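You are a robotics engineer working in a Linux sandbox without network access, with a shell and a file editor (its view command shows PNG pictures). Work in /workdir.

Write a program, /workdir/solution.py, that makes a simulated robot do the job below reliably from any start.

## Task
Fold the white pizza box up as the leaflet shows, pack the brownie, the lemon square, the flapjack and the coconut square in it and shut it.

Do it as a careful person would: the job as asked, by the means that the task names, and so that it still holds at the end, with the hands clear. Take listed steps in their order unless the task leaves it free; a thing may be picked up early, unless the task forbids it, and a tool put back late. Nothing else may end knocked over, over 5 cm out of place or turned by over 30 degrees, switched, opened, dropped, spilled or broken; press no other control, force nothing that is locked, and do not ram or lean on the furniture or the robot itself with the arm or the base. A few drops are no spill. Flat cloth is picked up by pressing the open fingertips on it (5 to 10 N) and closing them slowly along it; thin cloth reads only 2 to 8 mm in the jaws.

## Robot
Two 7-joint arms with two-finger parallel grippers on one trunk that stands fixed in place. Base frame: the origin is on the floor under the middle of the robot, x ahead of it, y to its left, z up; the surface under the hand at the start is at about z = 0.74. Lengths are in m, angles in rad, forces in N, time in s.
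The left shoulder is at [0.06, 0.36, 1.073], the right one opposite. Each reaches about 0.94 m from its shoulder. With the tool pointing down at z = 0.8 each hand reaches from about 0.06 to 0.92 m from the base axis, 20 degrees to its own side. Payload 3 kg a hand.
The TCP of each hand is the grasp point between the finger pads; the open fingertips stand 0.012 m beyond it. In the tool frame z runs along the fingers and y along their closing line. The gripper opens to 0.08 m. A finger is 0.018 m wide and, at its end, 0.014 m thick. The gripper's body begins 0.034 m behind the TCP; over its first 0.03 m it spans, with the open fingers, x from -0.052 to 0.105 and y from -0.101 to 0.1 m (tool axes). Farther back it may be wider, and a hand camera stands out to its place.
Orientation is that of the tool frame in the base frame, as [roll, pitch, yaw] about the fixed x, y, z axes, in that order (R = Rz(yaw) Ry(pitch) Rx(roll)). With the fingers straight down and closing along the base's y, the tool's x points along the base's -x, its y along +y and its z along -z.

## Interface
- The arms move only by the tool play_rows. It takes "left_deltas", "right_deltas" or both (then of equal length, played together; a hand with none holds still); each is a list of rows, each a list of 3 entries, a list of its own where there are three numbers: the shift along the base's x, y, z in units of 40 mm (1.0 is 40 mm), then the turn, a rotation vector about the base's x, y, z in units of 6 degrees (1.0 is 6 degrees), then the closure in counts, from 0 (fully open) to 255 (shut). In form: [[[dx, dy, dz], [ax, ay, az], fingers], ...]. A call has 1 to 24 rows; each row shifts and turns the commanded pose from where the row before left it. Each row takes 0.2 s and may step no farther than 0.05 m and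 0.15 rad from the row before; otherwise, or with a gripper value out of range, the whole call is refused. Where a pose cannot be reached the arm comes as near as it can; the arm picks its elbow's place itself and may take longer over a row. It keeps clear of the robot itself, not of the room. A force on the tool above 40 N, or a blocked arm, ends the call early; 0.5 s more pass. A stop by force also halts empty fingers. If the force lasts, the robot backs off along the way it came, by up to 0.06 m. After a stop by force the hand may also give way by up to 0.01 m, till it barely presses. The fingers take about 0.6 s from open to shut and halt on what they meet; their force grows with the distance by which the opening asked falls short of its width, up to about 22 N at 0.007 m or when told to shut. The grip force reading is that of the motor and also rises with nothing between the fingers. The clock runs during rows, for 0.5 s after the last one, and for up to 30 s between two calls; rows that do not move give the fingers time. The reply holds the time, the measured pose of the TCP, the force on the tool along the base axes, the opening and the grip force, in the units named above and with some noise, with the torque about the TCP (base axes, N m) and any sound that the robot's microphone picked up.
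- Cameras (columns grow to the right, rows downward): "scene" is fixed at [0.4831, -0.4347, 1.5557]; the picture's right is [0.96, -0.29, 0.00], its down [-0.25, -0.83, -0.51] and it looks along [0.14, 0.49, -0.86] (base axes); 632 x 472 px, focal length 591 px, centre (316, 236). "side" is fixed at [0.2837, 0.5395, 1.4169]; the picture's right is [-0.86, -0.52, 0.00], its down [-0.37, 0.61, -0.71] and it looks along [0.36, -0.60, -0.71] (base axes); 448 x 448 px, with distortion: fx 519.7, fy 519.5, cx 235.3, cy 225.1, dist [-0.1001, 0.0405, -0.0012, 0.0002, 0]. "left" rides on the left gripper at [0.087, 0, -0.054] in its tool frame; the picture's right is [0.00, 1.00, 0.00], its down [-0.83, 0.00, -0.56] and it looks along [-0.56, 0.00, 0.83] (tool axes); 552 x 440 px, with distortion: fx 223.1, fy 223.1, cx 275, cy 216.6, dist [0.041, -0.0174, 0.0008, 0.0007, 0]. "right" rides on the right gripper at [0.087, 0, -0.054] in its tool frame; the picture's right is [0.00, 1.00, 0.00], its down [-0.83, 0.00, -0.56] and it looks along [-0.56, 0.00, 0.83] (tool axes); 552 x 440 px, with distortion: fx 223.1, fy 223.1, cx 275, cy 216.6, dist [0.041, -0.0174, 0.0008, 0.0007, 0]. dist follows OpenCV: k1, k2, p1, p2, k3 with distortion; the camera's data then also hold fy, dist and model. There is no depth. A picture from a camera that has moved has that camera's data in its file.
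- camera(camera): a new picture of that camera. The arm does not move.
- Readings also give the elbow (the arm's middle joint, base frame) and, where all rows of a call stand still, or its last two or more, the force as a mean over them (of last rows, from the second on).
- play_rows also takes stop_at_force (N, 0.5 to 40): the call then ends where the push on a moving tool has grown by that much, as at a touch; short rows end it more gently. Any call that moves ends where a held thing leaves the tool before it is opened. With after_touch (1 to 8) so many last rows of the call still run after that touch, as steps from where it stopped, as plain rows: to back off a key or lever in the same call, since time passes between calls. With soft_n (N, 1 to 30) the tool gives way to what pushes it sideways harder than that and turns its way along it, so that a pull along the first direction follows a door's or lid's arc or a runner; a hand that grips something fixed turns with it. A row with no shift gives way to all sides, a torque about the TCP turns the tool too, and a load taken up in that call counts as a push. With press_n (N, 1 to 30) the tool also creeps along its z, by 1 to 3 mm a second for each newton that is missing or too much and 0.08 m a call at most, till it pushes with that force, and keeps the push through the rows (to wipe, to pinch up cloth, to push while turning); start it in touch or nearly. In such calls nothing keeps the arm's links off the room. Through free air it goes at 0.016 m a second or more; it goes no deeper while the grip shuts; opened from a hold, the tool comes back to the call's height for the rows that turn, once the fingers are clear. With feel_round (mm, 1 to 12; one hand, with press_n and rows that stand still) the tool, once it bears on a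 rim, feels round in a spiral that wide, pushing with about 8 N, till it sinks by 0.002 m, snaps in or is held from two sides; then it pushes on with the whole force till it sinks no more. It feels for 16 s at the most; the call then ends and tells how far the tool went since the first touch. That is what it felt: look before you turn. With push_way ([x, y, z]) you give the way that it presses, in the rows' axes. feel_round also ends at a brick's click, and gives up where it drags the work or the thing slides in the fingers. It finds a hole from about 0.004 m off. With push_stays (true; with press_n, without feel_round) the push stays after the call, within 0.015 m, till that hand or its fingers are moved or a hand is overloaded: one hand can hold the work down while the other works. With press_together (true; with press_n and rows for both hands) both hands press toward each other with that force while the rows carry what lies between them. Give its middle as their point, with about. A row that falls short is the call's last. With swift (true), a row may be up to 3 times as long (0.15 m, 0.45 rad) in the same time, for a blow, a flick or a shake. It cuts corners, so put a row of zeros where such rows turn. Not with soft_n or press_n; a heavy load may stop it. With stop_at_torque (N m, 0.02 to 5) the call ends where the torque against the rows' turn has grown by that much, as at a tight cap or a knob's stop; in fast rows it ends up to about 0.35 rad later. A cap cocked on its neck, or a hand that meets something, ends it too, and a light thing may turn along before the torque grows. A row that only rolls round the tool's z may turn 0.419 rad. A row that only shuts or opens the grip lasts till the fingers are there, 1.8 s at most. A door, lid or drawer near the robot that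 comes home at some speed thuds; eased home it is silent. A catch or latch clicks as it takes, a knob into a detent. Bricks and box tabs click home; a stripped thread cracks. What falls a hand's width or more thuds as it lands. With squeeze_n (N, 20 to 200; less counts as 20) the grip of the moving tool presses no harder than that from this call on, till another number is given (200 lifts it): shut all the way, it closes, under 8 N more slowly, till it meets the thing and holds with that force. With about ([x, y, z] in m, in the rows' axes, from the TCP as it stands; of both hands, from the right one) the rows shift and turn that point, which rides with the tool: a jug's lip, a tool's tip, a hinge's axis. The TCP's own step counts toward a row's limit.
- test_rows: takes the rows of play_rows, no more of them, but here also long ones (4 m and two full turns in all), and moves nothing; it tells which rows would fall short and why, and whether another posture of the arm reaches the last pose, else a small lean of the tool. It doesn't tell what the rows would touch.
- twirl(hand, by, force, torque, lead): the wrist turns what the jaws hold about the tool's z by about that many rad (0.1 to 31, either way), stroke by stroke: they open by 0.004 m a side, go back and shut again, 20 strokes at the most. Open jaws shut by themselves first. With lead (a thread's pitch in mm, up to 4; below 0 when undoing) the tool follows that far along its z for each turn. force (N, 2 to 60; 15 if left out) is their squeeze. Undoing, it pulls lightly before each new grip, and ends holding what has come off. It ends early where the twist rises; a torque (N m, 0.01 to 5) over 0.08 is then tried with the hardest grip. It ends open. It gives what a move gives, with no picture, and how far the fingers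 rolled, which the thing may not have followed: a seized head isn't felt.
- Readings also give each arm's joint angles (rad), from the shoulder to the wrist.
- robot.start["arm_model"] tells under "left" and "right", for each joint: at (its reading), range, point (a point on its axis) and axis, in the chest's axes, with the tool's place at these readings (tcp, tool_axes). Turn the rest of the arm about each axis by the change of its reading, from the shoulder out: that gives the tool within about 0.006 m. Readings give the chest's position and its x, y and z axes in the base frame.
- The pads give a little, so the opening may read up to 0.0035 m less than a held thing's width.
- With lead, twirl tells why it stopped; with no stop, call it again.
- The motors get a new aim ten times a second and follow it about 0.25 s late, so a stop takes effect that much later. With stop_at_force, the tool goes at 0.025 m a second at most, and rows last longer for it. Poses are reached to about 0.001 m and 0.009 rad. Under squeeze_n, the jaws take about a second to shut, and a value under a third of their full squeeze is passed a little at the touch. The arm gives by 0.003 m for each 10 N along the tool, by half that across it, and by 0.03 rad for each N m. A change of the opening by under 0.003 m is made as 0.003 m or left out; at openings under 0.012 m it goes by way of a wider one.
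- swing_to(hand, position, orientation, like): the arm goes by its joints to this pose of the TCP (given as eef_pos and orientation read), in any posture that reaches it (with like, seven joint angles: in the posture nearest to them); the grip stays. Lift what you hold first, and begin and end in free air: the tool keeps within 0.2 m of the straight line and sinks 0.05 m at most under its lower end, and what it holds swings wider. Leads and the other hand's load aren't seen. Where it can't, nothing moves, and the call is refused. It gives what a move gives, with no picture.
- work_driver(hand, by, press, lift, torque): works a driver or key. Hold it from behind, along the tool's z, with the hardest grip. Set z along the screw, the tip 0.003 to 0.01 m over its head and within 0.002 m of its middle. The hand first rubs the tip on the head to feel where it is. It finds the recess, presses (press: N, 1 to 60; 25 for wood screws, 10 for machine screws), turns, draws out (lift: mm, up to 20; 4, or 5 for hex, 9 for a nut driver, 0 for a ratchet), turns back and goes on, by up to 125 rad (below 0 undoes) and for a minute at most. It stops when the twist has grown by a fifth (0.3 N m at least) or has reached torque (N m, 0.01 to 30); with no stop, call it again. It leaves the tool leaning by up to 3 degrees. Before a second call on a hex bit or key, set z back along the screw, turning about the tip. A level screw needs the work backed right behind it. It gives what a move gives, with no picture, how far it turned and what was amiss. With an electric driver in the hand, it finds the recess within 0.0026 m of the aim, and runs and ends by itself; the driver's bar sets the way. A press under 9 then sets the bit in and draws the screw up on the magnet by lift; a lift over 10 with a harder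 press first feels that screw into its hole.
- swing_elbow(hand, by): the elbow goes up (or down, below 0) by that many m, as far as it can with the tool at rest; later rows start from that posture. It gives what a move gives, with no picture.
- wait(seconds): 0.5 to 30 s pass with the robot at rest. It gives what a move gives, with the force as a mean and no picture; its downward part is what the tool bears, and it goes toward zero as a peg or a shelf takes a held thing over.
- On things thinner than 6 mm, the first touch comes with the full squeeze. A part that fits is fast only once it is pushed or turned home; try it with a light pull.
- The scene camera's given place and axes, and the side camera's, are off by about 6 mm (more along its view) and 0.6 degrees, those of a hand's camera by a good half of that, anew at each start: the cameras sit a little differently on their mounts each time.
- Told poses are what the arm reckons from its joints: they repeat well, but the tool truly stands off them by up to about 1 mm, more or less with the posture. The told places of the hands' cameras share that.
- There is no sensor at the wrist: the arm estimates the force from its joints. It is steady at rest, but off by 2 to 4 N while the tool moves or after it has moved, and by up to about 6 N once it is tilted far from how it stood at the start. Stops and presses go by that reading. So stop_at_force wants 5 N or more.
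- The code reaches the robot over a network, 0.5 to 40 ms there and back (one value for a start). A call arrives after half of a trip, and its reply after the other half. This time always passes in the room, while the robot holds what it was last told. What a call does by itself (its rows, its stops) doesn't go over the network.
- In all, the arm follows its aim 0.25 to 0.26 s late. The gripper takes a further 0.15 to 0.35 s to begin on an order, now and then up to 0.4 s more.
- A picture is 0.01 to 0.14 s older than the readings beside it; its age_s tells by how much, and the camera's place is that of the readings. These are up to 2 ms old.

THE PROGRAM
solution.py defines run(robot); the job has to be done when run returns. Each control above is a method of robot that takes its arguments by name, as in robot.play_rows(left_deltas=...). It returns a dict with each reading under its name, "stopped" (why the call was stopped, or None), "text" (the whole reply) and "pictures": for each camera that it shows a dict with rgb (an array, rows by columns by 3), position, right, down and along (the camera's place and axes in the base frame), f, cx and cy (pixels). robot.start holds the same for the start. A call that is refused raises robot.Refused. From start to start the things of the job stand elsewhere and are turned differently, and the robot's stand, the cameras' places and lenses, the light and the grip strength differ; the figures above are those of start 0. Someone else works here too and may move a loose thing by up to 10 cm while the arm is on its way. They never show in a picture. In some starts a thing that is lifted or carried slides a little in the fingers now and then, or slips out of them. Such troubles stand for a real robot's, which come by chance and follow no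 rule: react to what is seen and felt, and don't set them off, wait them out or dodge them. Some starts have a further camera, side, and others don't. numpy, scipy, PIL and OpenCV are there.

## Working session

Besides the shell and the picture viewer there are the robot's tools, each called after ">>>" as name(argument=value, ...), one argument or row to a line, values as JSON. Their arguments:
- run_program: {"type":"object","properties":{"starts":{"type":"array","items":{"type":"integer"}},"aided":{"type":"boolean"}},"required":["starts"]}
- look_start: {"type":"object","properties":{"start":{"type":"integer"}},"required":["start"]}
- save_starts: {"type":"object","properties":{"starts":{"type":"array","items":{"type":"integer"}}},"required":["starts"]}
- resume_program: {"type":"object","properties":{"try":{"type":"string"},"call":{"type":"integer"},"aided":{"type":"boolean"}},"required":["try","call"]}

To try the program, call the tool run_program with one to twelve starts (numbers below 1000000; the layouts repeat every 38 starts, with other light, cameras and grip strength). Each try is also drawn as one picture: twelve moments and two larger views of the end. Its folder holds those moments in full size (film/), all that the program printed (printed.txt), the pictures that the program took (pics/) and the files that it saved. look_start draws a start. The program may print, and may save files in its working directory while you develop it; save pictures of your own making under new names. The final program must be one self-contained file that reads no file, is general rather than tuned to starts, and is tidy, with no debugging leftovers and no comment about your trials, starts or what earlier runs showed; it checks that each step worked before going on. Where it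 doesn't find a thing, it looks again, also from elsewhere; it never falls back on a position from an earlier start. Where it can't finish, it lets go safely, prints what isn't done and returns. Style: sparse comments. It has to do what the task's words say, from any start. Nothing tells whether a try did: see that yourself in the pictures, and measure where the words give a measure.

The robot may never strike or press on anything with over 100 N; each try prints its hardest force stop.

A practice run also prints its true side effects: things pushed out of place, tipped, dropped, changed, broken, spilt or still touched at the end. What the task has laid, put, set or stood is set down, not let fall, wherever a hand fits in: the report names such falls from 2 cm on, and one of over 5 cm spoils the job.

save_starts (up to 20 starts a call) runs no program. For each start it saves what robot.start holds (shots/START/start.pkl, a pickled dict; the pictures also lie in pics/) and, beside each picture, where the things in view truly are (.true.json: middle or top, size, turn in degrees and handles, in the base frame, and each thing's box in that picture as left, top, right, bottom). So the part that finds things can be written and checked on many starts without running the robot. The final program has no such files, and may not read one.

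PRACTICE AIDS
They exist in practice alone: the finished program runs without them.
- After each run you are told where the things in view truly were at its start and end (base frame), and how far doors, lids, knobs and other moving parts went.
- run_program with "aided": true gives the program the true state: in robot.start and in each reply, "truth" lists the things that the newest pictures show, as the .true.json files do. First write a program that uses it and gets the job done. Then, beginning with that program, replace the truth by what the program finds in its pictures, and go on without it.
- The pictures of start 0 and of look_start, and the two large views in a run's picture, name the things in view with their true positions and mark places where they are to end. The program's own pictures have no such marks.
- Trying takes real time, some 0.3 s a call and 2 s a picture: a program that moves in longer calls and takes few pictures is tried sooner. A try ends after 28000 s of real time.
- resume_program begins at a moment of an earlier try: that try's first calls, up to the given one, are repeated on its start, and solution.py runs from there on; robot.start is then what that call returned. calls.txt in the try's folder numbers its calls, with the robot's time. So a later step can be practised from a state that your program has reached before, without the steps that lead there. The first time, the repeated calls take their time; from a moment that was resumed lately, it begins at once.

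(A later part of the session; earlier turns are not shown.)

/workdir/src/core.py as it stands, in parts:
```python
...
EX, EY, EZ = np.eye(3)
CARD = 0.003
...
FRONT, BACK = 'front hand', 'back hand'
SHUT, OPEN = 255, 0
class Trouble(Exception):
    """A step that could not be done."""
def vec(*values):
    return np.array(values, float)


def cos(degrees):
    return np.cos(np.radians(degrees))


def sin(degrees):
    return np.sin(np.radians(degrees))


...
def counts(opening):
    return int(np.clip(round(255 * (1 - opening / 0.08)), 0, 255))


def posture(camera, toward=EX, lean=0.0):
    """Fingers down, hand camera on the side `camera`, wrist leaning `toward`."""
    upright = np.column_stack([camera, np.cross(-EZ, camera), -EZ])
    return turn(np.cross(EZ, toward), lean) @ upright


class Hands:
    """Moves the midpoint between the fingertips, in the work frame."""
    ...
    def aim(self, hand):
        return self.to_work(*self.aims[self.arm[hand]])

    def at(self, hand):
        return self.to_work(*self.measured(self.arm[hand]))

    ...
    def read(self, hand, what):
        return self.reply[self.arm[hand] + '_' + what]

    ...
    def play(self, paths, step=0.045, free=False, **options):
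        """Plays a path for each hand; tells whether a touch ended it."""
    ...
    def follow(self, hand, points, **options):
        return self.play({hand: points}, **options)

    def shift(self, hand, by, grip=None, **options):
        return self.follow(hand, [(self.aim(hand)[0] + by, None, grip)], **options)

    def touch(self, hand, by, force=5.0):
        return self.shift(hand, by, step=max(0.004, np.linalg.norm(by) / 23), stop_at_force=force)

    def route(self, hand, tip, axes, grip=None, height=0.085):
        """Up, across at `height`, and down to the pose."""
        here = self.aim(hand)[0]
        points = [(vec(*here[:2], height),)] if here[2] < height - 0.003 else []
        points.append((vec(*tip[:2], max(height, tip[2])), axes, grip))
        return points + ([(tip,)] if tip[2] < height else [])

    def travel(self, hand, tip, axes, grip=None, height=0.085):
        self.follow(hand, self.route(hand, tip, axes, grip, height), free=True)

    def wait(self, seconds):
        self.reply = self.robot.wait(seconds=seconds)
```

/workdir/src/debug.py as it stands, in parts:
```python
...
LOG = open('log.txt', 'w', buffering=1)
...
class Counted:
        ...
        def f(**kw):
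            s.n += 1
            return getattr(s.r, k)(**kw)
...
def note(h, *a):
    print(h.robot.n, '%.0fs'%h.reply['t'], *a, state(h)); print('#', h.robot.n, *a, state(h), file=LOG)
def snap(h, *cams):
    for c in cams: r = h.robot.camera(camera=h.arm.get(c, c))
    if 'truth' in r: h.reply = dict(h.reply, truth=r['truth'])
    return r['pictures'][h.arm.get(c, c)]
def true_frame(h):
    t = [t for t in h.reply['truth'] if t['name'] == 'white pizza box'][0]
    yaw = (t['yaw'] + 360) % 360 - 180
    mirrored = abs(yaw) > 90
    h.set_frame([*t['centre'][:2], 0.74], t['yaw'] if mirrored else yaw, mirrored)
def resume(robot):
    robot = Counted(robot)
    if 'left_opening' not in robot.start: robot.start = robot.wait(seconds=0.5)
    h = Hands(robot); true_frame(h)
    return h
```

```bash
cd /workdir; echo ------; cat src/core.py; echo ------; cat src/debug.py; echo -----; cat src/fold.py; echo ----; cat dev/mk.sh; cat dev/log.sh; cat dev/last.py; ls; ls dev
```

```text
------
import re

import cv2
import numpy as np
from scipy import ndimage, optimize
from scipy.spatial.transform import Rotation

# The work frame has its origin on the table under the middle of the box's floor,
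# X away from the robot, Y toward the box's front wall and Z up.
EX, EY, EZ = np.eye(3)
CARD = 0.003
TIP = 0.012
FRONT, BACK = 'front hand', 'back hand'
SHUT, OPEN = 255, 0


class Trouble(Exception):
    """A step that could not be done."""


def vec(*values):
    return np.array(values, float)


def cos(degrees):
    return np.cos(np.radians(degrees))


def sin(degrees):
    return np.sin(np.radians(degrees))


def turn(axis, degrees):
    return Rotation.from_rotvec(np.asarray(axis) * np.radians(degrees)).as_matrix()


def counts(opening):
    return int(np.clip(round(255 * (1 - opening / 0.08)), 0, 255))


def posture(camera, toward=EX, lean=0.0):
    """Fingers down, hand camera on the side `camera`, wrist leaning `toward`."""
    upright = np.column_stack([camera, np.cross(-EZ, camera), -EZ])
    return turn(np.cross(EZ, toward), lean) @ upright


class Hands:
    """Moves the midpoint between the fingertips, in the work frame."""

    def __init__(self, robot):
        self.robot = robot
        self.reply = robot.start
        self.aims = {arm: self.measured(arm) for arm in ('left', 'right')}
        self.grips = {arm: counts(self.reply[arm + '_opening']) for arm in self.aims}
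        self.set_frame(np.zeros(3), 0.0, False)

    def set_frame(self, origin, yaw, mirrored):
        self.origin, self.yaw, self.mirrored = np.array(origin, float), yaw, mirrored
        self.flip = np.diag([1.0, -1.0 if mirrored else 1.0, 1.0])
        self.axes = turn(EZ, yaw) @ self.flip
        self.arm = dict(zip((FRONT, BACK), ('right', 'left') if mirrored else ('left', 'right')))

    def measured(self, arm):
        return (np.array(self.reply[arm + '_eef_pos']),
                Rotation.from_euler('xyz', self.reply[arm + '_orientation']).as_matrix())

    def to_work(self, tcp, axes):
        return self.axes.T @ (tcp + TIP * axes[:, 2] - self.origin), self.axes.T @ axes @ self.flip

    def to_base(self, tip, axes):
        axes = self.axes @ axes @ self.flip
        return self.origin + self.axes @ tip - TIP * axes[:, 2], axes

    def aim(self, hand):
        return self.to_work(*self.aims[self.arm[hand]])

    def at(self, hand):
        return self.to_work(*self.measured(self.arm[hand]))

    def force(self, hand):
        return self.axes.T @ np.array(self.reply[self.arm[hand] + '_force'])

    def read(self, hand, what):
        return self.reply[self.arm[hand] + '_' + what]

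    def track(self, hand, points, step):
        """Base-frame (tcp, axes, grip) for each row through points of (tip[, axes[, grip]])."""
        tip, axes = self.aim(hand)
        grip, rows = self.grips[self.arm[hand]], []
        for point in points:
            new_tip, new_axes, new_grip = (*point, None, None)[:3]
            new_axes = axes if new_axes is None else new_axes
            grip = grip if new_grip is None else new_grip
            spin = Rotation.from_matrix(new_axes @ axes.T).as_rotvec()
            angle = np.linalg.norm(spin)
            count = max(1, int(np.ceil(max(np.linalg.norm(new_tip - tip) / step, angle / 0.145) - 1e-6)))
            for part in np.arange(1, count + 1) / count:
                between = Rotation.from_rotvec(spin * part).as_matrix() @ axes
                rows.append((*self.to_base(tip + (new_tip - tip) * part, between), grip))
            tip, axes = new_tip, new_axes
        return rows

    def deltas(self, arm, rows):
        tcp, axes = self.aims[arm]
        out = []
        for new_tcp, new_axes, grip in rows:
            spin = Rotation.from_matrix(new_axes @ axes.T).as_rotvec(degrees=True)
            out.append([((new_tcp - tcp) / 0.04).tolist(), (spin / 6).tolist(), int(grip)])
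            tcp, axes = new_tcp, new_axes
        return out

    def play(self, paths, step=0.045, free=False, **options):
        """Plays a path for each hand; tells whether a touch ended it."""
        tracks = {self.arm[hand]: self.track(hand, points, step) for hand, points in paths.items()}
        length = max(map(len, tracks.values()))
        for rows in tracks.values():
            rows += rows[-1:] * (length - len(rows))
        for first in range(0, length, 24):
            parts = {arm: rows[first:first + 24] for arm, rows in tracks.items()}
            self.reply = self.robot.play_rows(
                **{arm + '_deltas': self.deltas(arm, rows) for arm, rows in parts.items()}, **options)
            stopped = self.reply['stopped']
            for arm, rows in parts.items():
                self.update_aim(arm, rows, stopped, free)
            self.log(paths)
            if stopped and 'as was asked' not in stopped:
                raise Trouble(stopped)
            if stopped:
                return True
        return False

    def update_aim(self, arm, rows, stopped, free):
        tcp, axes = self.measured(arm)
        row = re.search(r'row (\d+)', stopped or '')
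        goal, goal_axes, self.grips[arm] = rows[min(int(row.group(1)), len(rows)) - 1 if row else -1]
        if stopped and 'as was asked' in stopped:
            way = goal - self.aims[arm][0]
            self.aims[arm] = goal + way * ((tcp - goal) @ way) / max(way @ way, 1e-12), goal_axes
        elif stopped or np.linalg.norm(tcp - goal) > 0.02:
            self.aims[arm] = tcp, axes
        elif free:
            # In free air the reading corrects what stops have left of error in the aim.
            slip = Rotation.from_matrix(axes @ goal_axes.T).as_rotvec()
            self.aims[arm] = (goal + tcp) / 2, Rotation.from_rotvec(slip / 2).as_matrix() @ goal_axes
        else:
            self.aims[arm] = goal, goal_axes

    def log(self, paths):
        pass

    def follow(self, hand, points, **options):
        return self.play({hand: points}, **options)

    def shift(self, hand, by, grip=None, **options):
        return self.follow(hand, [(self.aim(hand)[0] + by, None, grip)], **options)

    def touch(self, hand, by, force=5.0):
        return self.shift(hand, by, step=max(0.004, np.linalg.norm(by) / 23), stop_at_force=force)

    def route(self, hand, tip, axes, grip=None, height=0.085):
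        """Up, across at `height`, and down to the pose."""
        here = self.aim(hand)[0]
        points = [(vec(*here[:2], height),)] if here[2] < height - 0.003 else []
        points.append((vec(*tip[:2], max(height, tip[2])), axes, grip))
        return points + ([(tip,)] if tip[2] < height else [])

    def travel(self, hand, tip, axes, grip=None, height=0.085):
        self.follow(hand, self.route(hand, tip, axes, grip, height), free=True)

    def wait(self, seconds):
        self.reply = self.robot.wait(seconds=seconds)
------


import pickle
np.set_printoptions(precision=1, suppress=True, linewidth=200)
SHORT = {'lid flap':'flap','lid':'lid','right lid wing':'wingN','left lid wing':'wingF','right back ear':'bEN','left back ear':'bEF','right front ear':'fEN','left front ear':'fEF','inner wall':'inner','wall top':'top','front wall':'front','back wall':'back','right side':'sideN','left side':'sideF'}
LOG = open('log.txt', 'w', buffering=1)
def state(s, L=None):
    out = ''
    for t in (L or s.reply).get('truth', []):
        n = t['name'].replace('white pizza box','').strip()
        if n == '': out = 'box%s %d t%d '%(np.round(s.axes.T@(np.array(t['centre'])-s.origin)*1000).astype(int), t['yaw'], t['tilt']) + out
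        elif n in SHORT and abs(t['now']) > 0.5: out += '%s=%.0f '%(SHORT[n], t['now'])
    return out
def _log(s, paths):
    import inspect
    L = s.reply
    who = [f.function for f in inspect.stack()[2:8] if f.function not in ('follow','shift','travel','play','run','<module>','_run_code','_run_module_as_main','touch')][:2]
    extra = [l for l in L['text'].split('\n') if l.split(':')[0] not in L and 'joints allow' not in l]
    snd = {k:v for k,v in L.items() if re.search('sound|heard|hear|short', k)}
    print(s.robot.n, '%.0fs'%L['t'], '/'.join(who), *['%s%s e%s F%s o%.1f'%(h[0].upper(), s.at(h)[0]*1000, (s.at(h)[0]-s.aim(h)[0])*1000, s.force(h), s.read(h,'opening')*1000) for h in paths],
          ('TOUCH' if 'as was asked' in L['stopped'] else L['stopped'][:200]) if L['stopped'] else '', extra or '', snd or '', state(s), file=LOG)
Hands.log = _log
class Counted:
    def __init__(s, robot): s.r = robot; s.n = 0; s.start = robot.start; s.Refused = robot.Refused
    def __getattr__(s, k):
        def f(**kw):
            s.n += 1
            return getattr(s.r, k)(**kw)
        return f
def note(h, *a):
    print(h.robot.n, '%.0fs'%h.reply['t'], *a, state(h)); print('#', h.robot.n, *a, state(h), file=LOG)
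def snap(h, *cams):
    for c in cams: r = h.robot.camera(camera=h.arm.get(c, c))
    if 'truth' in r: h.reply = dict(h.reply, truth=r['truth'])
    return r['pictures'][h.arm.get(c, c)]
def true_frame(h):
    t = [t for t in h.reply['truth'] if t['name'] == 'white pizza box'][0]
    yaw = (t['yaw'] + 360) % 360 - 180
    mirrored = abs(yaw) > 90
    h.set_frame([*t['centre'][:2], 0.74], t['yaw'] if mirrored else yaw, mirrored)
def resume(robot):
    robot = Counted(robot)
    if 'left_opening' not in robot.start: robot.start = robot.wait(seconds=0.5)
    h = Hands(robot); true_frame(h)
    return h
-----


class Panel:
    """A panel by a point of its crease, its direction when flat and its length."""

    def __init__(self, x, y, out, length):
        self.crease, self.out, self.length = vec(x, y, CARD / 2), out, length

    def way(self, angle):
        return cos(angle) * self.out + sin(angle) * EZ

    def point(self, angle, radius, off=CARD / 2):
        """The point at `radius` from the crease and `off` beyond the panel's middle plane, outside."""
        return self.crease + radius * self.way(angle) + off * self.way(angle - 90)


def ear(side, end, across=0.104):
    return Panel(side * across, end * 0.083, end * EY, 0.0595 if end > 0 else 0.055)


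def outer_side(hand):
    return EY if hand == FRONT else -EY


def hold_down(hands, hand, x, y, lean=0.0):
    axes = posture(outer_side(hand), outer_side(hand), lean)
    rise = 0.009 * sin(lean)
    hands.travel(hand, vec(x, y, CARD + rise + 0.007), axes, OPEN)
    if not hands.touch(hand, -0.014 * EZ):
        raise Trouble('the card is not under the holding hand')
    hands.shift(hand, -0.009 * EZ)


def lift_edge(hands, hand, panel, camera, top=70):
    """Raises a flat panel by pressing a finger's pad on its free edge."""
    opening, start_lean = 0.06, 3.5

    def pose(pad, lean):
        return pad - opening / 2 * panel.way(-lean), posture(camera, panel.out, lean)

    hands.travel(hand, *pose(panel.point(0, panel.length + 0.006, -0.006), start_lean), counts(opening))
    if not hands.touch(hand, -0.013 * EZ):
        raise Trouble('the table is not under the finger')
    if not hands.touch(hand, -0.012 * panel.out):
        raise Trouble('the edge of the card was not felt')
    pad = hands.aim(hand)[0] + opening / 2 * panel.way(-start_lean)
    error = pad - panel.point(0, panel.length, 0)
    print('edge', error * 1000, file=LOG)
    arc = [pose(error + panel.point(angle, panel.length - 0.003, 0), start_lean + angle * 0.2)
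           for angle in (0, 4, 10, *np.linspace(18, top, 7))]
    hands.follow(hand, arc)
    hands.shift(hand, 0.035 * panel.out + 0.01 * EZ)


def press_over(hands, hand, panel, camera, top, dwell, first=20, lean=15):
    """Bends a raised panel on to the angle `top` with the side of the shut fingers."""
    def pose(angle):
        tilt = np.interp(angle, [30, 75], [0, lean])
        up = panel.way(90 - tilt)
        depth = panel.way(angle) if angle > 90 - tilt else up
        edge = panel.point(angle, panel.length) - 0.011 * depth
        return edge + 0.009 * panel.way(-tilt), posture(camera, panel.out, tilt)

    tip, axes = pose(first)
    hands.travel(hand, tip + 0.008 * panel.out, axes, SHUT)
    angles = np.linspace(first, top, 13)
    hands.follow(hand, [pose(angle) for angle in angles])
    hands.wait(dwell)
    note(hands, 'pressed')
    hands.follow(hand, [pose(angle) for angle in np.linspace(top, 70, 6)[1:]] + [(pose(70)[0] + 0.01 * panel.out + 0.025 * EZ,)])


def fold_ears(hands, hand, holder, end):
    hands.travel(hand, vec(-0.05, end * 0.2, 0.11), posture(-EX))
    hold_down(hands, holder, 0.0, -end * 0.033)
    for side in (1, -1):
        lift_edge(hands, hand, ear(side, end, 0.104 if end > 0 else 0.116), -EX)
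        note(hands, 'lifted')
    for side in (-1, 1):
        press_over(hands, hand, ear(side, end), outer_side(hand), 165, 3)
        note(hands, 'rest')
----
#!/bin/bash
# usage: mk.sh files... < run body
cd /workdir; cat src/core.py src/debug.py > solution.py
for f in "$@"; do cat src/$f.py >> solution.py; done
printf '\n\n' >> solution.py; cat >> solution.py; python3 -c "import ast;ast.parse(open('solution.py').read())"
#!/bin/bash
d=$(ls -d /workdir/runs/* | sort -t/ -k4 -n | tail -1); [ -n "$2" ] && d=$(ls -d /workdir/runs/$2_*)
tail -n ${1:-40} $d/log.txt | cut -c1-330
import sys, glob, cv2, numpy as np, os
def lastrun(k=1): return sorted(glob.glob('/workdir/runs/*'), key=lambda p:int(os.path.basename(p).split('_')[0]))[-k]
if __name__=='__main__':
    a=sys.argv[1:]
    run=lastrun() if a[0]=='-' else glob.glob('/workdir/runs/%03d_*'%int(a[0]))[0]
    fs=[f for f in sorted(glob.glob(run+'/pics/*.png')) if not os.path.basename(f).startswith('000')]
    cols=int(a[1]); sel=a[2] if len(a)>2 else ':'
    if len(a)>3 and a[3]!='-': fs=[f for f in fs if any(c in os.path.basename(f) for c in a[3].split(','))]
    fs=eval('fs[%s]'%sel) if ':' in sel else [fs[int(i)] for i in sel.split(',')]
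    w=int(a[4]) if len(a)>4 else 552; h=w*440//552
    ims=[]
    for f in fs:
        im=cv2.imread(f)
        if 'left' in os.path.basename(f) or 'right' in os.path.basename(f): im=cv2.rotate(im,cv2.ROTATE_180)
        s=min(w/im.shape[1],h/im.shape[0]); im=cv2.resize(im,None,fx=s,fy=s,interpolation=cv2.INTER_AREA if s<1 else cv2.INTER_CUBIC)
        o=np.zeros((h,w,3),np.uint8); o[:im.shape[0],:im.shape[1]]=im[:h,:w]
        cv2.putText(o,os.path.basename(f)[:-4],(4,16),0,0.55,(0,0,255),2); ims.append(o)
    while len(ims)%cols: ims.append(ims[0]*0)
    cv2.imwrite('/workdir/pics/v.png',np.vstack([np.hstack(ims[j:j+cols]) for j in range(0,len(ims),cols)]))
dev
pics
runs
shots
solution.py
src
start0
base0.py
base1.py
base2.py
last.py
log.sh
mk.sh
ortho.py
```

View /workdir/start0/pics/000_scene.png

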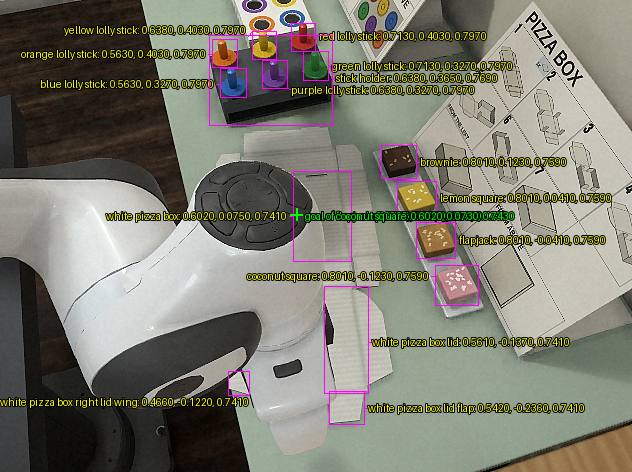

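```bash
cd /workdir; ls -la pics runs; ls runs/012*/ runs/012*/pics; dev/log.sh 40; cat shots/29/pics/*scene*.true.json | head -c 5000
```

```text
pics:
total 14196
drwxr-xr-x 2 agent agent    4096 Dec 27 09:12 .
drwxr-xr-x 8 agent agent    4096 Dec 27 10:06 ..
-rw-r--r-- 1 agent agent 1306014 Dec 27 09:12 o1.png
-rw-r--r-- 1 agent agent 1296531 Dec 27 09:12 o2.png
-rw-r--r-- 1 agent agent 3420928 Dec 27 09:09 scenes_a.png
-rw-r--r-- 1 agent agent 3353897 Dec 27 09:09 scenes_b.png
-rw-r--r-- 1 agent agent 3910473 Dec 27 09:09 scenes_c.png
-rw-r--r-- 1 agent agent 1229905 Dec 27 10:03 v.png

runs:
total 48
drwxr-xr-x 12 agent agent 4096 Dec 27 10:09 .
drwxr-xr-x  8 agent agent 4096 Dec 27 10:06 ..
drwxr-xr-x  4 agent agent 4096 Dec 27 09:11 003_start0
drwxr-xr-x  4 agent agent 4096 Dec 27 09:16 004_start29
drwxr-xr-x  4 agent agent 4096 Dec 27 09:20 005_start29
drwxr-xr-x  4 agent agent 4096 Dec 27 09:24 006_start29
drwxr-xr-x  4 agent agent 4096 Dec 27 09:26 007_start29
drwxr-xr-x  4 agent agent 4096 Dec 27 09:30 008_start29
drwxr-xr-x  4 agent agent 4096 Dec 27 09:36 009_start29
drwxr-xr-x  4 agent agent 4096 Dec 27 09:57 010_start29
drwxr-xr-x  4 agent agent 4096 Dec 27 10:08 011_start29
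drwxr-xr-x  4 agent agent 4096 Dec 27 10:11 012_start29
runs/012_start29/:
calls.txt
film
film.png
log.txt
pics
printed.txt
solution.py

runs/012_start29/pics:
000_left.json
000_left.png
000_right.json
000_right.png
000_scene.json
000_scene.png
000_side.json
000_side.png
003_scene.json
003_scene.png
004_side.json
004_side.png
005_left.json
005_left.png
006_right.json
006_right.png
1 3s  F[-49.3 199.4 200.1] e[ 0.4 -0.3  0.1] F[-1.   0.4  0. ] o80.0    box[0 0 1] 179 t0 
2 4s  B[ -50.8 -199.6  200.1] e[-0.4  0.2  0.1] F[ 0.9  0.  -1.5] o80.0    box[0 0 1] 179 t0 
7 5s fold_ears B[ -50.4 -200.3  109.9] e[-0.2 -0.2 -0. ] F[-0.4  0.6  0.6] o80.0    box[0 0 1] 179 t0 
8 7s hold_down/fold_ears F[-0.8 32.3  9.5] e[-0.4 -0.4 -0.2] F[ 1.  -2.1  0.4] o80.0    box[0 0 1] 179 t0 
9 8s hold_down/fold_ears F[-0.7 32.6  3.1] e[-0.3 -0.1  0. ] F[ 0.6 -0.7  1. ] o80.0 TOUCH   box[0 0 1] 179 t0 
10 9s hold_down/fold_ears F[-0.2 32.2  2.9] e[ 0.2 -0.5  8.8] F[-5.5  3.1 19.1] o80.0    box[0 0 1] 179 t0 
11 11s lift_edge/fold_ears B[ 115.2 -113.5    9.8] e[-0.4  0.3  0.2] F[-0.3 -0.   0. ] o60.0    box[0 0 1] 179 t0 
12 12s lift_edge/fold_ears B[ 115.  -114.2    3.5] e[-0.6 -0.5 -0. ] F[ 0.  -0.5  0.9] o60.0 TOUCH   box[0 0 1] 179 t0 
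13 14s lift_edge/fold_ears B[ 115.5 -104.1    3.6] e[-0.  -0.   0.1] F[-0.6 -0.1 -0.9] o60.0 TOUCH   box[-1  4  1] -180 t0 
edge [-0.4  4.   0.2]
14 16s lift_edge/fold_ears B[116.  -68.6  59.1] e[ 0.4 -0.3 -0.5] F[ 0.5  0.3 -0.9] o60.0    box[-1  5  1] -180 t0 
15 18s lift_edge/fold_ears B[ 116.3 -102.6   69.5] e[ 0.7  0.7 -0.1] F[-0.7 -0.   0.2] o60.0    box[-1  5  1] -180 t0 
# 15 lifted box[-1  5  1] -180 t0 
16 19s lift_edge/fold_ears B[ -69.5 -111.8   85.2] e[0. 0. 0.] F[ 0.1  0.6 -0.2] o60.0    box[-1  5  1] -180 t0 
17 22s lift_edge/fold_ears B[ -69.8 -112.    71.9] e[-0.3 -0.1 -0.3] F[-0.9 -0.3  0.9] o60.0    box[-1  5  1] -180 t0 
{"time_s": 0.0, "things": [{"name": "white pizza box", "centre": [0.607, 0.027, 0.741], "size": [0.163, 0.173, 0.003], "yaw": 179.0, "tilt": 0, "foot_top_z": [0.74, 0.743], "box": [238, 204, 354, 302]}, {"name": "brownie", "centre": [0.798, 0.124, 0.759], "size": [0.048, 0.048, 0.022], "yaw": -93.0, "tilt": 0, "foot_top_z": [0.748, 0.77], "box": [391, 230, 425, 262]}, {"name": "white pizza box inside", "top": [0.607, 0.026, 0.743], "size": [0.136, 0.136], "yaw": 179.0}, {"name": "lemon square", "centre": [0.795, 0.042, 0.759], "size": [0.048, 0.048, 0.022], "yaw": -90.0, "tilt": 0, "foot_top_z": [0.748, 0.77], "box": [374, 261, 408, 295]}, {"name": "flapjack", "centre": [0.793, -0.04, 0.759], "size": [0.048, 0.048, 0.022], "yaw": -95.0, "tilt": 0, "foot_top_z": [0.748, 0.77], "box": [353, 294, 390, 332]}, {"name": "coconut square", "centre": [0.79, -0.121, 0.759], "size": [0.048, 0.048, 0.022], "yaw": -91.0, "tilt": 0, "foot_top_z": [0.748, 0.77], "box": [331, 332, 369, 371]}, {"name": "white pizza box lid", "centre": [0.602, -0.189, 0.741], "moves": "turns", "axis": [-1.0, 0.02, 0.0], "pivot": [0.604, -0.107, 0.741], "now": 0.0, "shut_open":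 [90.0, 0.0], "box": [170, 285, 297, 403]}, {"name": "blue lolly stick", "centre": [0.563, 0.377, 0.797], "size": [0.045, 0.044, 0.097], "yaw": -90.0, "tilt": 0, "foot_top_z": [0.749, 0.846], "box": [345, 97, 365, 120]}, {"name": "white pizza box lid flap", "centre": [0.6, -0.29, 0.741], "handles": [[0.6, -0.302, 0.741]], "moves": "turns", "axis": [-1.0, 0.02, 0.0], "pivot": [0.6, -0.27, 0.741], "now": 0.0, "shut_open": [90.0, 0.0], "box": [163, 359, 243, 420]}, {"name": "purple lolly stick", "centre": [0.638, 0.377, 0.797], "size": [0.045, 0.044, 0.097], "yaw": -90.0, "tilt": 0, "foot_top_z": [0.749, 0.846], "box": [376, 108, 396, 131]}, {"name": "white pizza box left lid wing", "centre": [0.698, -0.194, 0.741], "handles": [[0.711, -0.205, 0.741]], "moves": "turns", "axis": [-0.02, -1.0, 0.0], "pivot": [0.679, -0.191, 0.741], "now": 0.0, "shut_open": [90.0, 0.0], "box": [249, 324, 303, 403]}, {"name": "white pizza box right lid wing", "centre": [0.506, -0.19, 0.741], "handles": [[0.493, -0.201, 0.741]], "moves": "turns", "axis": [0.02, 1.0, 0.0], "pivot": [0.525, -0.187, 0.741], "now": 0.0, "shut_open": [90.0, 0.0], "box": [160, 286, 224, 355]}, {"name": "green lolly stick", "centre": [0.713, 0.377, 0.797], "size": [0.045, 0.044, 0.097], "yaw": -90.0, "tilt": 0, "foot_top_z": [0.749, 0.846], "box": [407, 119, 428, 142]}, {"name": "white pizza box back wall", "centre": [0.604, -0.083, 0.741], "moves": "turns", "axis": [-1.0, 0.02, 0.0], "pivot": [0.605, -0.059, 0.741], "now": -0.0, "shut_open": [90.0, 0.0], "box": [224, 265, 312, 323]}, {"name": "orange lolly stick", "centre": [0.563, 0.453, 0.797], "size": [0.045, 0.044, 0.097], "yaw": -90.0, "tilt": 0, "foot_top_z": [0.749, 0.846], "box": [359, 78, 379, 100]}, {"name": "yellow lolly stick", "centre": [0.638, 0.453, 0.797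], "size": [0.045, 0.044, 0.097], "yaw": -90.0, "tilt": 0, "foot_top_z": [0.749, 0.846], "box": [389, 88, 409, 111]}]}
```

```bash
cd /workdir; ls runs/003_start0/pics runs/004_start29/pics; python3 dev/last.py 12 2 : - 700; cat runs/012_start29/calls.txt | cut -c1-200 | tail -5
```

```text
runs/003_start0/pics:
000_left.json
000_left.png
000_right.json
000_right.png
000_scene.json
000_scene.png
000_side.json
000_side.png
002_right.json
002_right.png
004_right.json
004_right.png
006_right.json
006_right.png
009_right.json
009_right.png
011_right.json
011_right.png
013_right.json
013_right.png
015_right.json
015_right.png
018_right.json
018_right.png
020_right.json
020_right.png
022_right.json
022_right.png
024_right.json
024_right.png

runs/004_start29/pics:
000_left.json
000_left.png
000_right.json
000_right.png
000_scene.json
000_scene.png
000_side.json
000_side.png
020_left.json
020_left.png
021_right.json
021_right.png
022_scene.json
022_scene.png
023_side.json
023_side.png
13 13.7 s play_rows
14 16.2 s play_rows
15 17.7 s play_rows
16 19.4 s play_rows
17 21.5 s play_rows
```

View /workdir/pics/v.png

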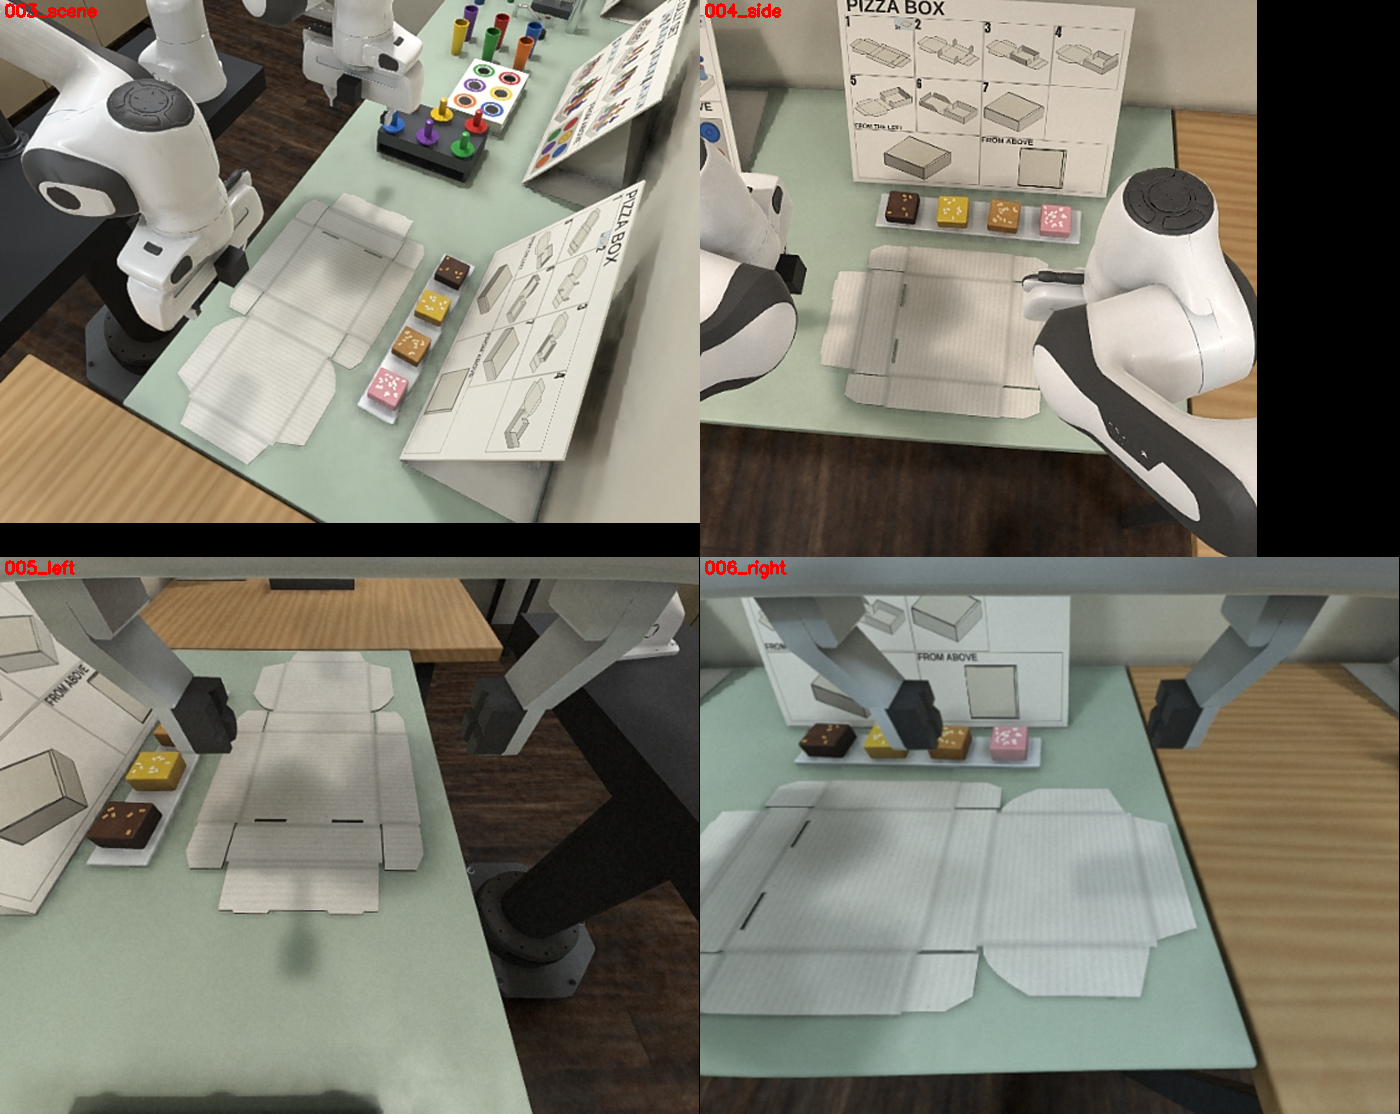

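```bash
cd /workdir; python3 - <<'EOF'
import re
s=open('src/core.py').read()
s=s.replace("""    def touch(self, hand, by, force=5.0):
        return self.shift(hand, by, step=max(0.004, np.linalg.norm(by) / 23), stop_at_force=force)
""","""    def touch(self, hand, by, force=5.0, step=0.002):
        return self.shift(hand, by, step=max(step, np.linalg.norm(by) / 23), stop_at_force=force)
""")
s=s.replace("""    def travel(self, hand, tip, axes, grip=None, height=0.085):
        self.follow(hand, self.route(hand, tip, axes, grip, height), free=True)
""","""    def travel(self, goals, height=0.085):
        \"\"\"Takes each hand through free air to its goal of (tip, axes[, grip]).\"\"\"
        self.play({hand: self.route(hand, *goal, height=height) for hand, goal in goals.items()}, free=True)
        for hand, goal in goals.items():
            if np.linalg.norm(self.at(hand)[0] - goal[0]) > 0.005:
                raise Trouble(f'the {hand} does not reach its place')
""")
open('src/core.py','w').write(s)
s=open('src/debug.py').read()
s=s.replace(" and 'joints allow' not in l]","]")
s=s.replace("""    h = Hands(robot); true_frame(h)
    return h""","""    h = Hands(robot); true_frame(h)
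    return h
def guarded(f):
    def run(robot):
        import traceback
        h = resume(robot)
        try: f(h)
        except Exception: print(traceback.format_exc()[-500:]); print(h.reply['text'][-300:])
        note(h, 'end')
    return run""")
open('src/debug.py','w').write(s)
EOF
cat > src/fold.py <<'EOF'


class Panel:
    """A panel by a point of its crease, its direction when flat and its length."""

    def __init__(self, x, y, out, length):
        self.crease, self.out, self.length = vec(x, y, CARD / 2), out, length

    def way(self, angle):
        return cos(angle) * self.out + sin(angle) * EZ

    def point(self, angle, radius, off=0.0):
        """The point at `radius` from the crease and `off` outside the panel's middle plane."""
        return self.crease + radius * self.way(angle) + off * self.way(angle - 90)

    def pad_at(self, corner, lean, opening, camera):
        """The pose that has the end of the outer finger's pad at `corner`."""
        return corner - opening / 2 * self.way(-lean), posture(camera, self.out, lean), counts(opening)


def outer_side(hand):
    return EY if hand == FRONT else -EY


def above_card(hand, x, y):
    return vec(x, y, CARD + 0.008), posture(outer_side(hand)), OPEN


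def hold_down(hands, hand):
    hands.shift(hand, -0.008 * EZ)
    hands.shift(hand, -0.011 * EZ)
    if hands.at(hand)[0][2] - hands.aim(hand)[0][2] < 0.005:
        raise Trouble('the holding hand feels nothing under it')


LIFT_OPENING, LIFT_LEAN = 0.05, 4.0


def before_edge(panel, camera):
    return panel.pad_at(panel.point(0, panel.length + 0.005, -0.006), LIFT_LEAN, LIFT_OPENING, camera)


def lift_edge(hands, hand, panel, camera, top):
    """Folds a flat panel up to the angle `top` with a finger pressed on its free edge."""
    if not hands.touch(hand, -0.012 * EZ):
        raise Trouble('the table is not under the finger')
    if not hands.touch(hand, -0.012 * panel.out, step=0.001):
        raise Trouble('the edge of the card was not felt')
    pad = hands.aim(hand)[0] + LIFT_OPENING / 2 * panel.way(-LIFT_LEAN)
    error = pad - panel.point(0, panel.length)
    print('edge', error * 1000, file=LOG)
    angles = [0, 3, 8, *np.linspace(15, top, int(top / 9))]
    arc = []
    for angle in angles:
        push = np.interp(angle, [0, 110, 150], [0.003, 0.003, 0.0])
        corner = error + panel.point(angle, panel.length - push, np.interp(angle, [60, 150], [0, 0.0015]))
        arc.append(panel.pad_at(corner, np.interp(angle, [0, 60], [LIFT_LEAN, 15]), LIFT_OPENING, camera))
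    for part in (arc[:6], arc[6:11], arc[11:16], arc[16:]):
        if part: hands.follow(hand, part)


def fold_ear(hands, side, end):
    hand, holder = (FRONT, BACK) if end > 0 else (BACK, FRONT)
    ear = Panel(side * (0.104 if end > 0 else 0.114), end * 0.083, end * EY, 0.0595 if end > 0 else 0.055)
    hands.travel({hand: before_edge(ear, -EX), holder: above_card(holder, side * 0.06, -0.19 if end > 0 else 0.128)})
    hold_down(hands, holder)
    lift_edge(hands, hand, ear, -EX, 165)
    hands.wait(1.5)
    note(hands, 'pressed')
    hands.shift(hand, 0.07 * EZ, step=0.02)
    note(hands, 'rest')
EOF
dev/mk.sh fold <<'EOF'
@guarded
def run(h):
    h.travel({FRONT:(vec(-.05,.2,.15),posture(EY)), BACK:(vec(-.05,-.2,.15),posture(-EX))})
    snap(h,'scene')
    for side,end in ((1,-1),(-1,-1),(-1,1),(1,1)):
        true_frame(h)
        fold_ear(h,side,end)
EOF
```

```text
(no output)
```

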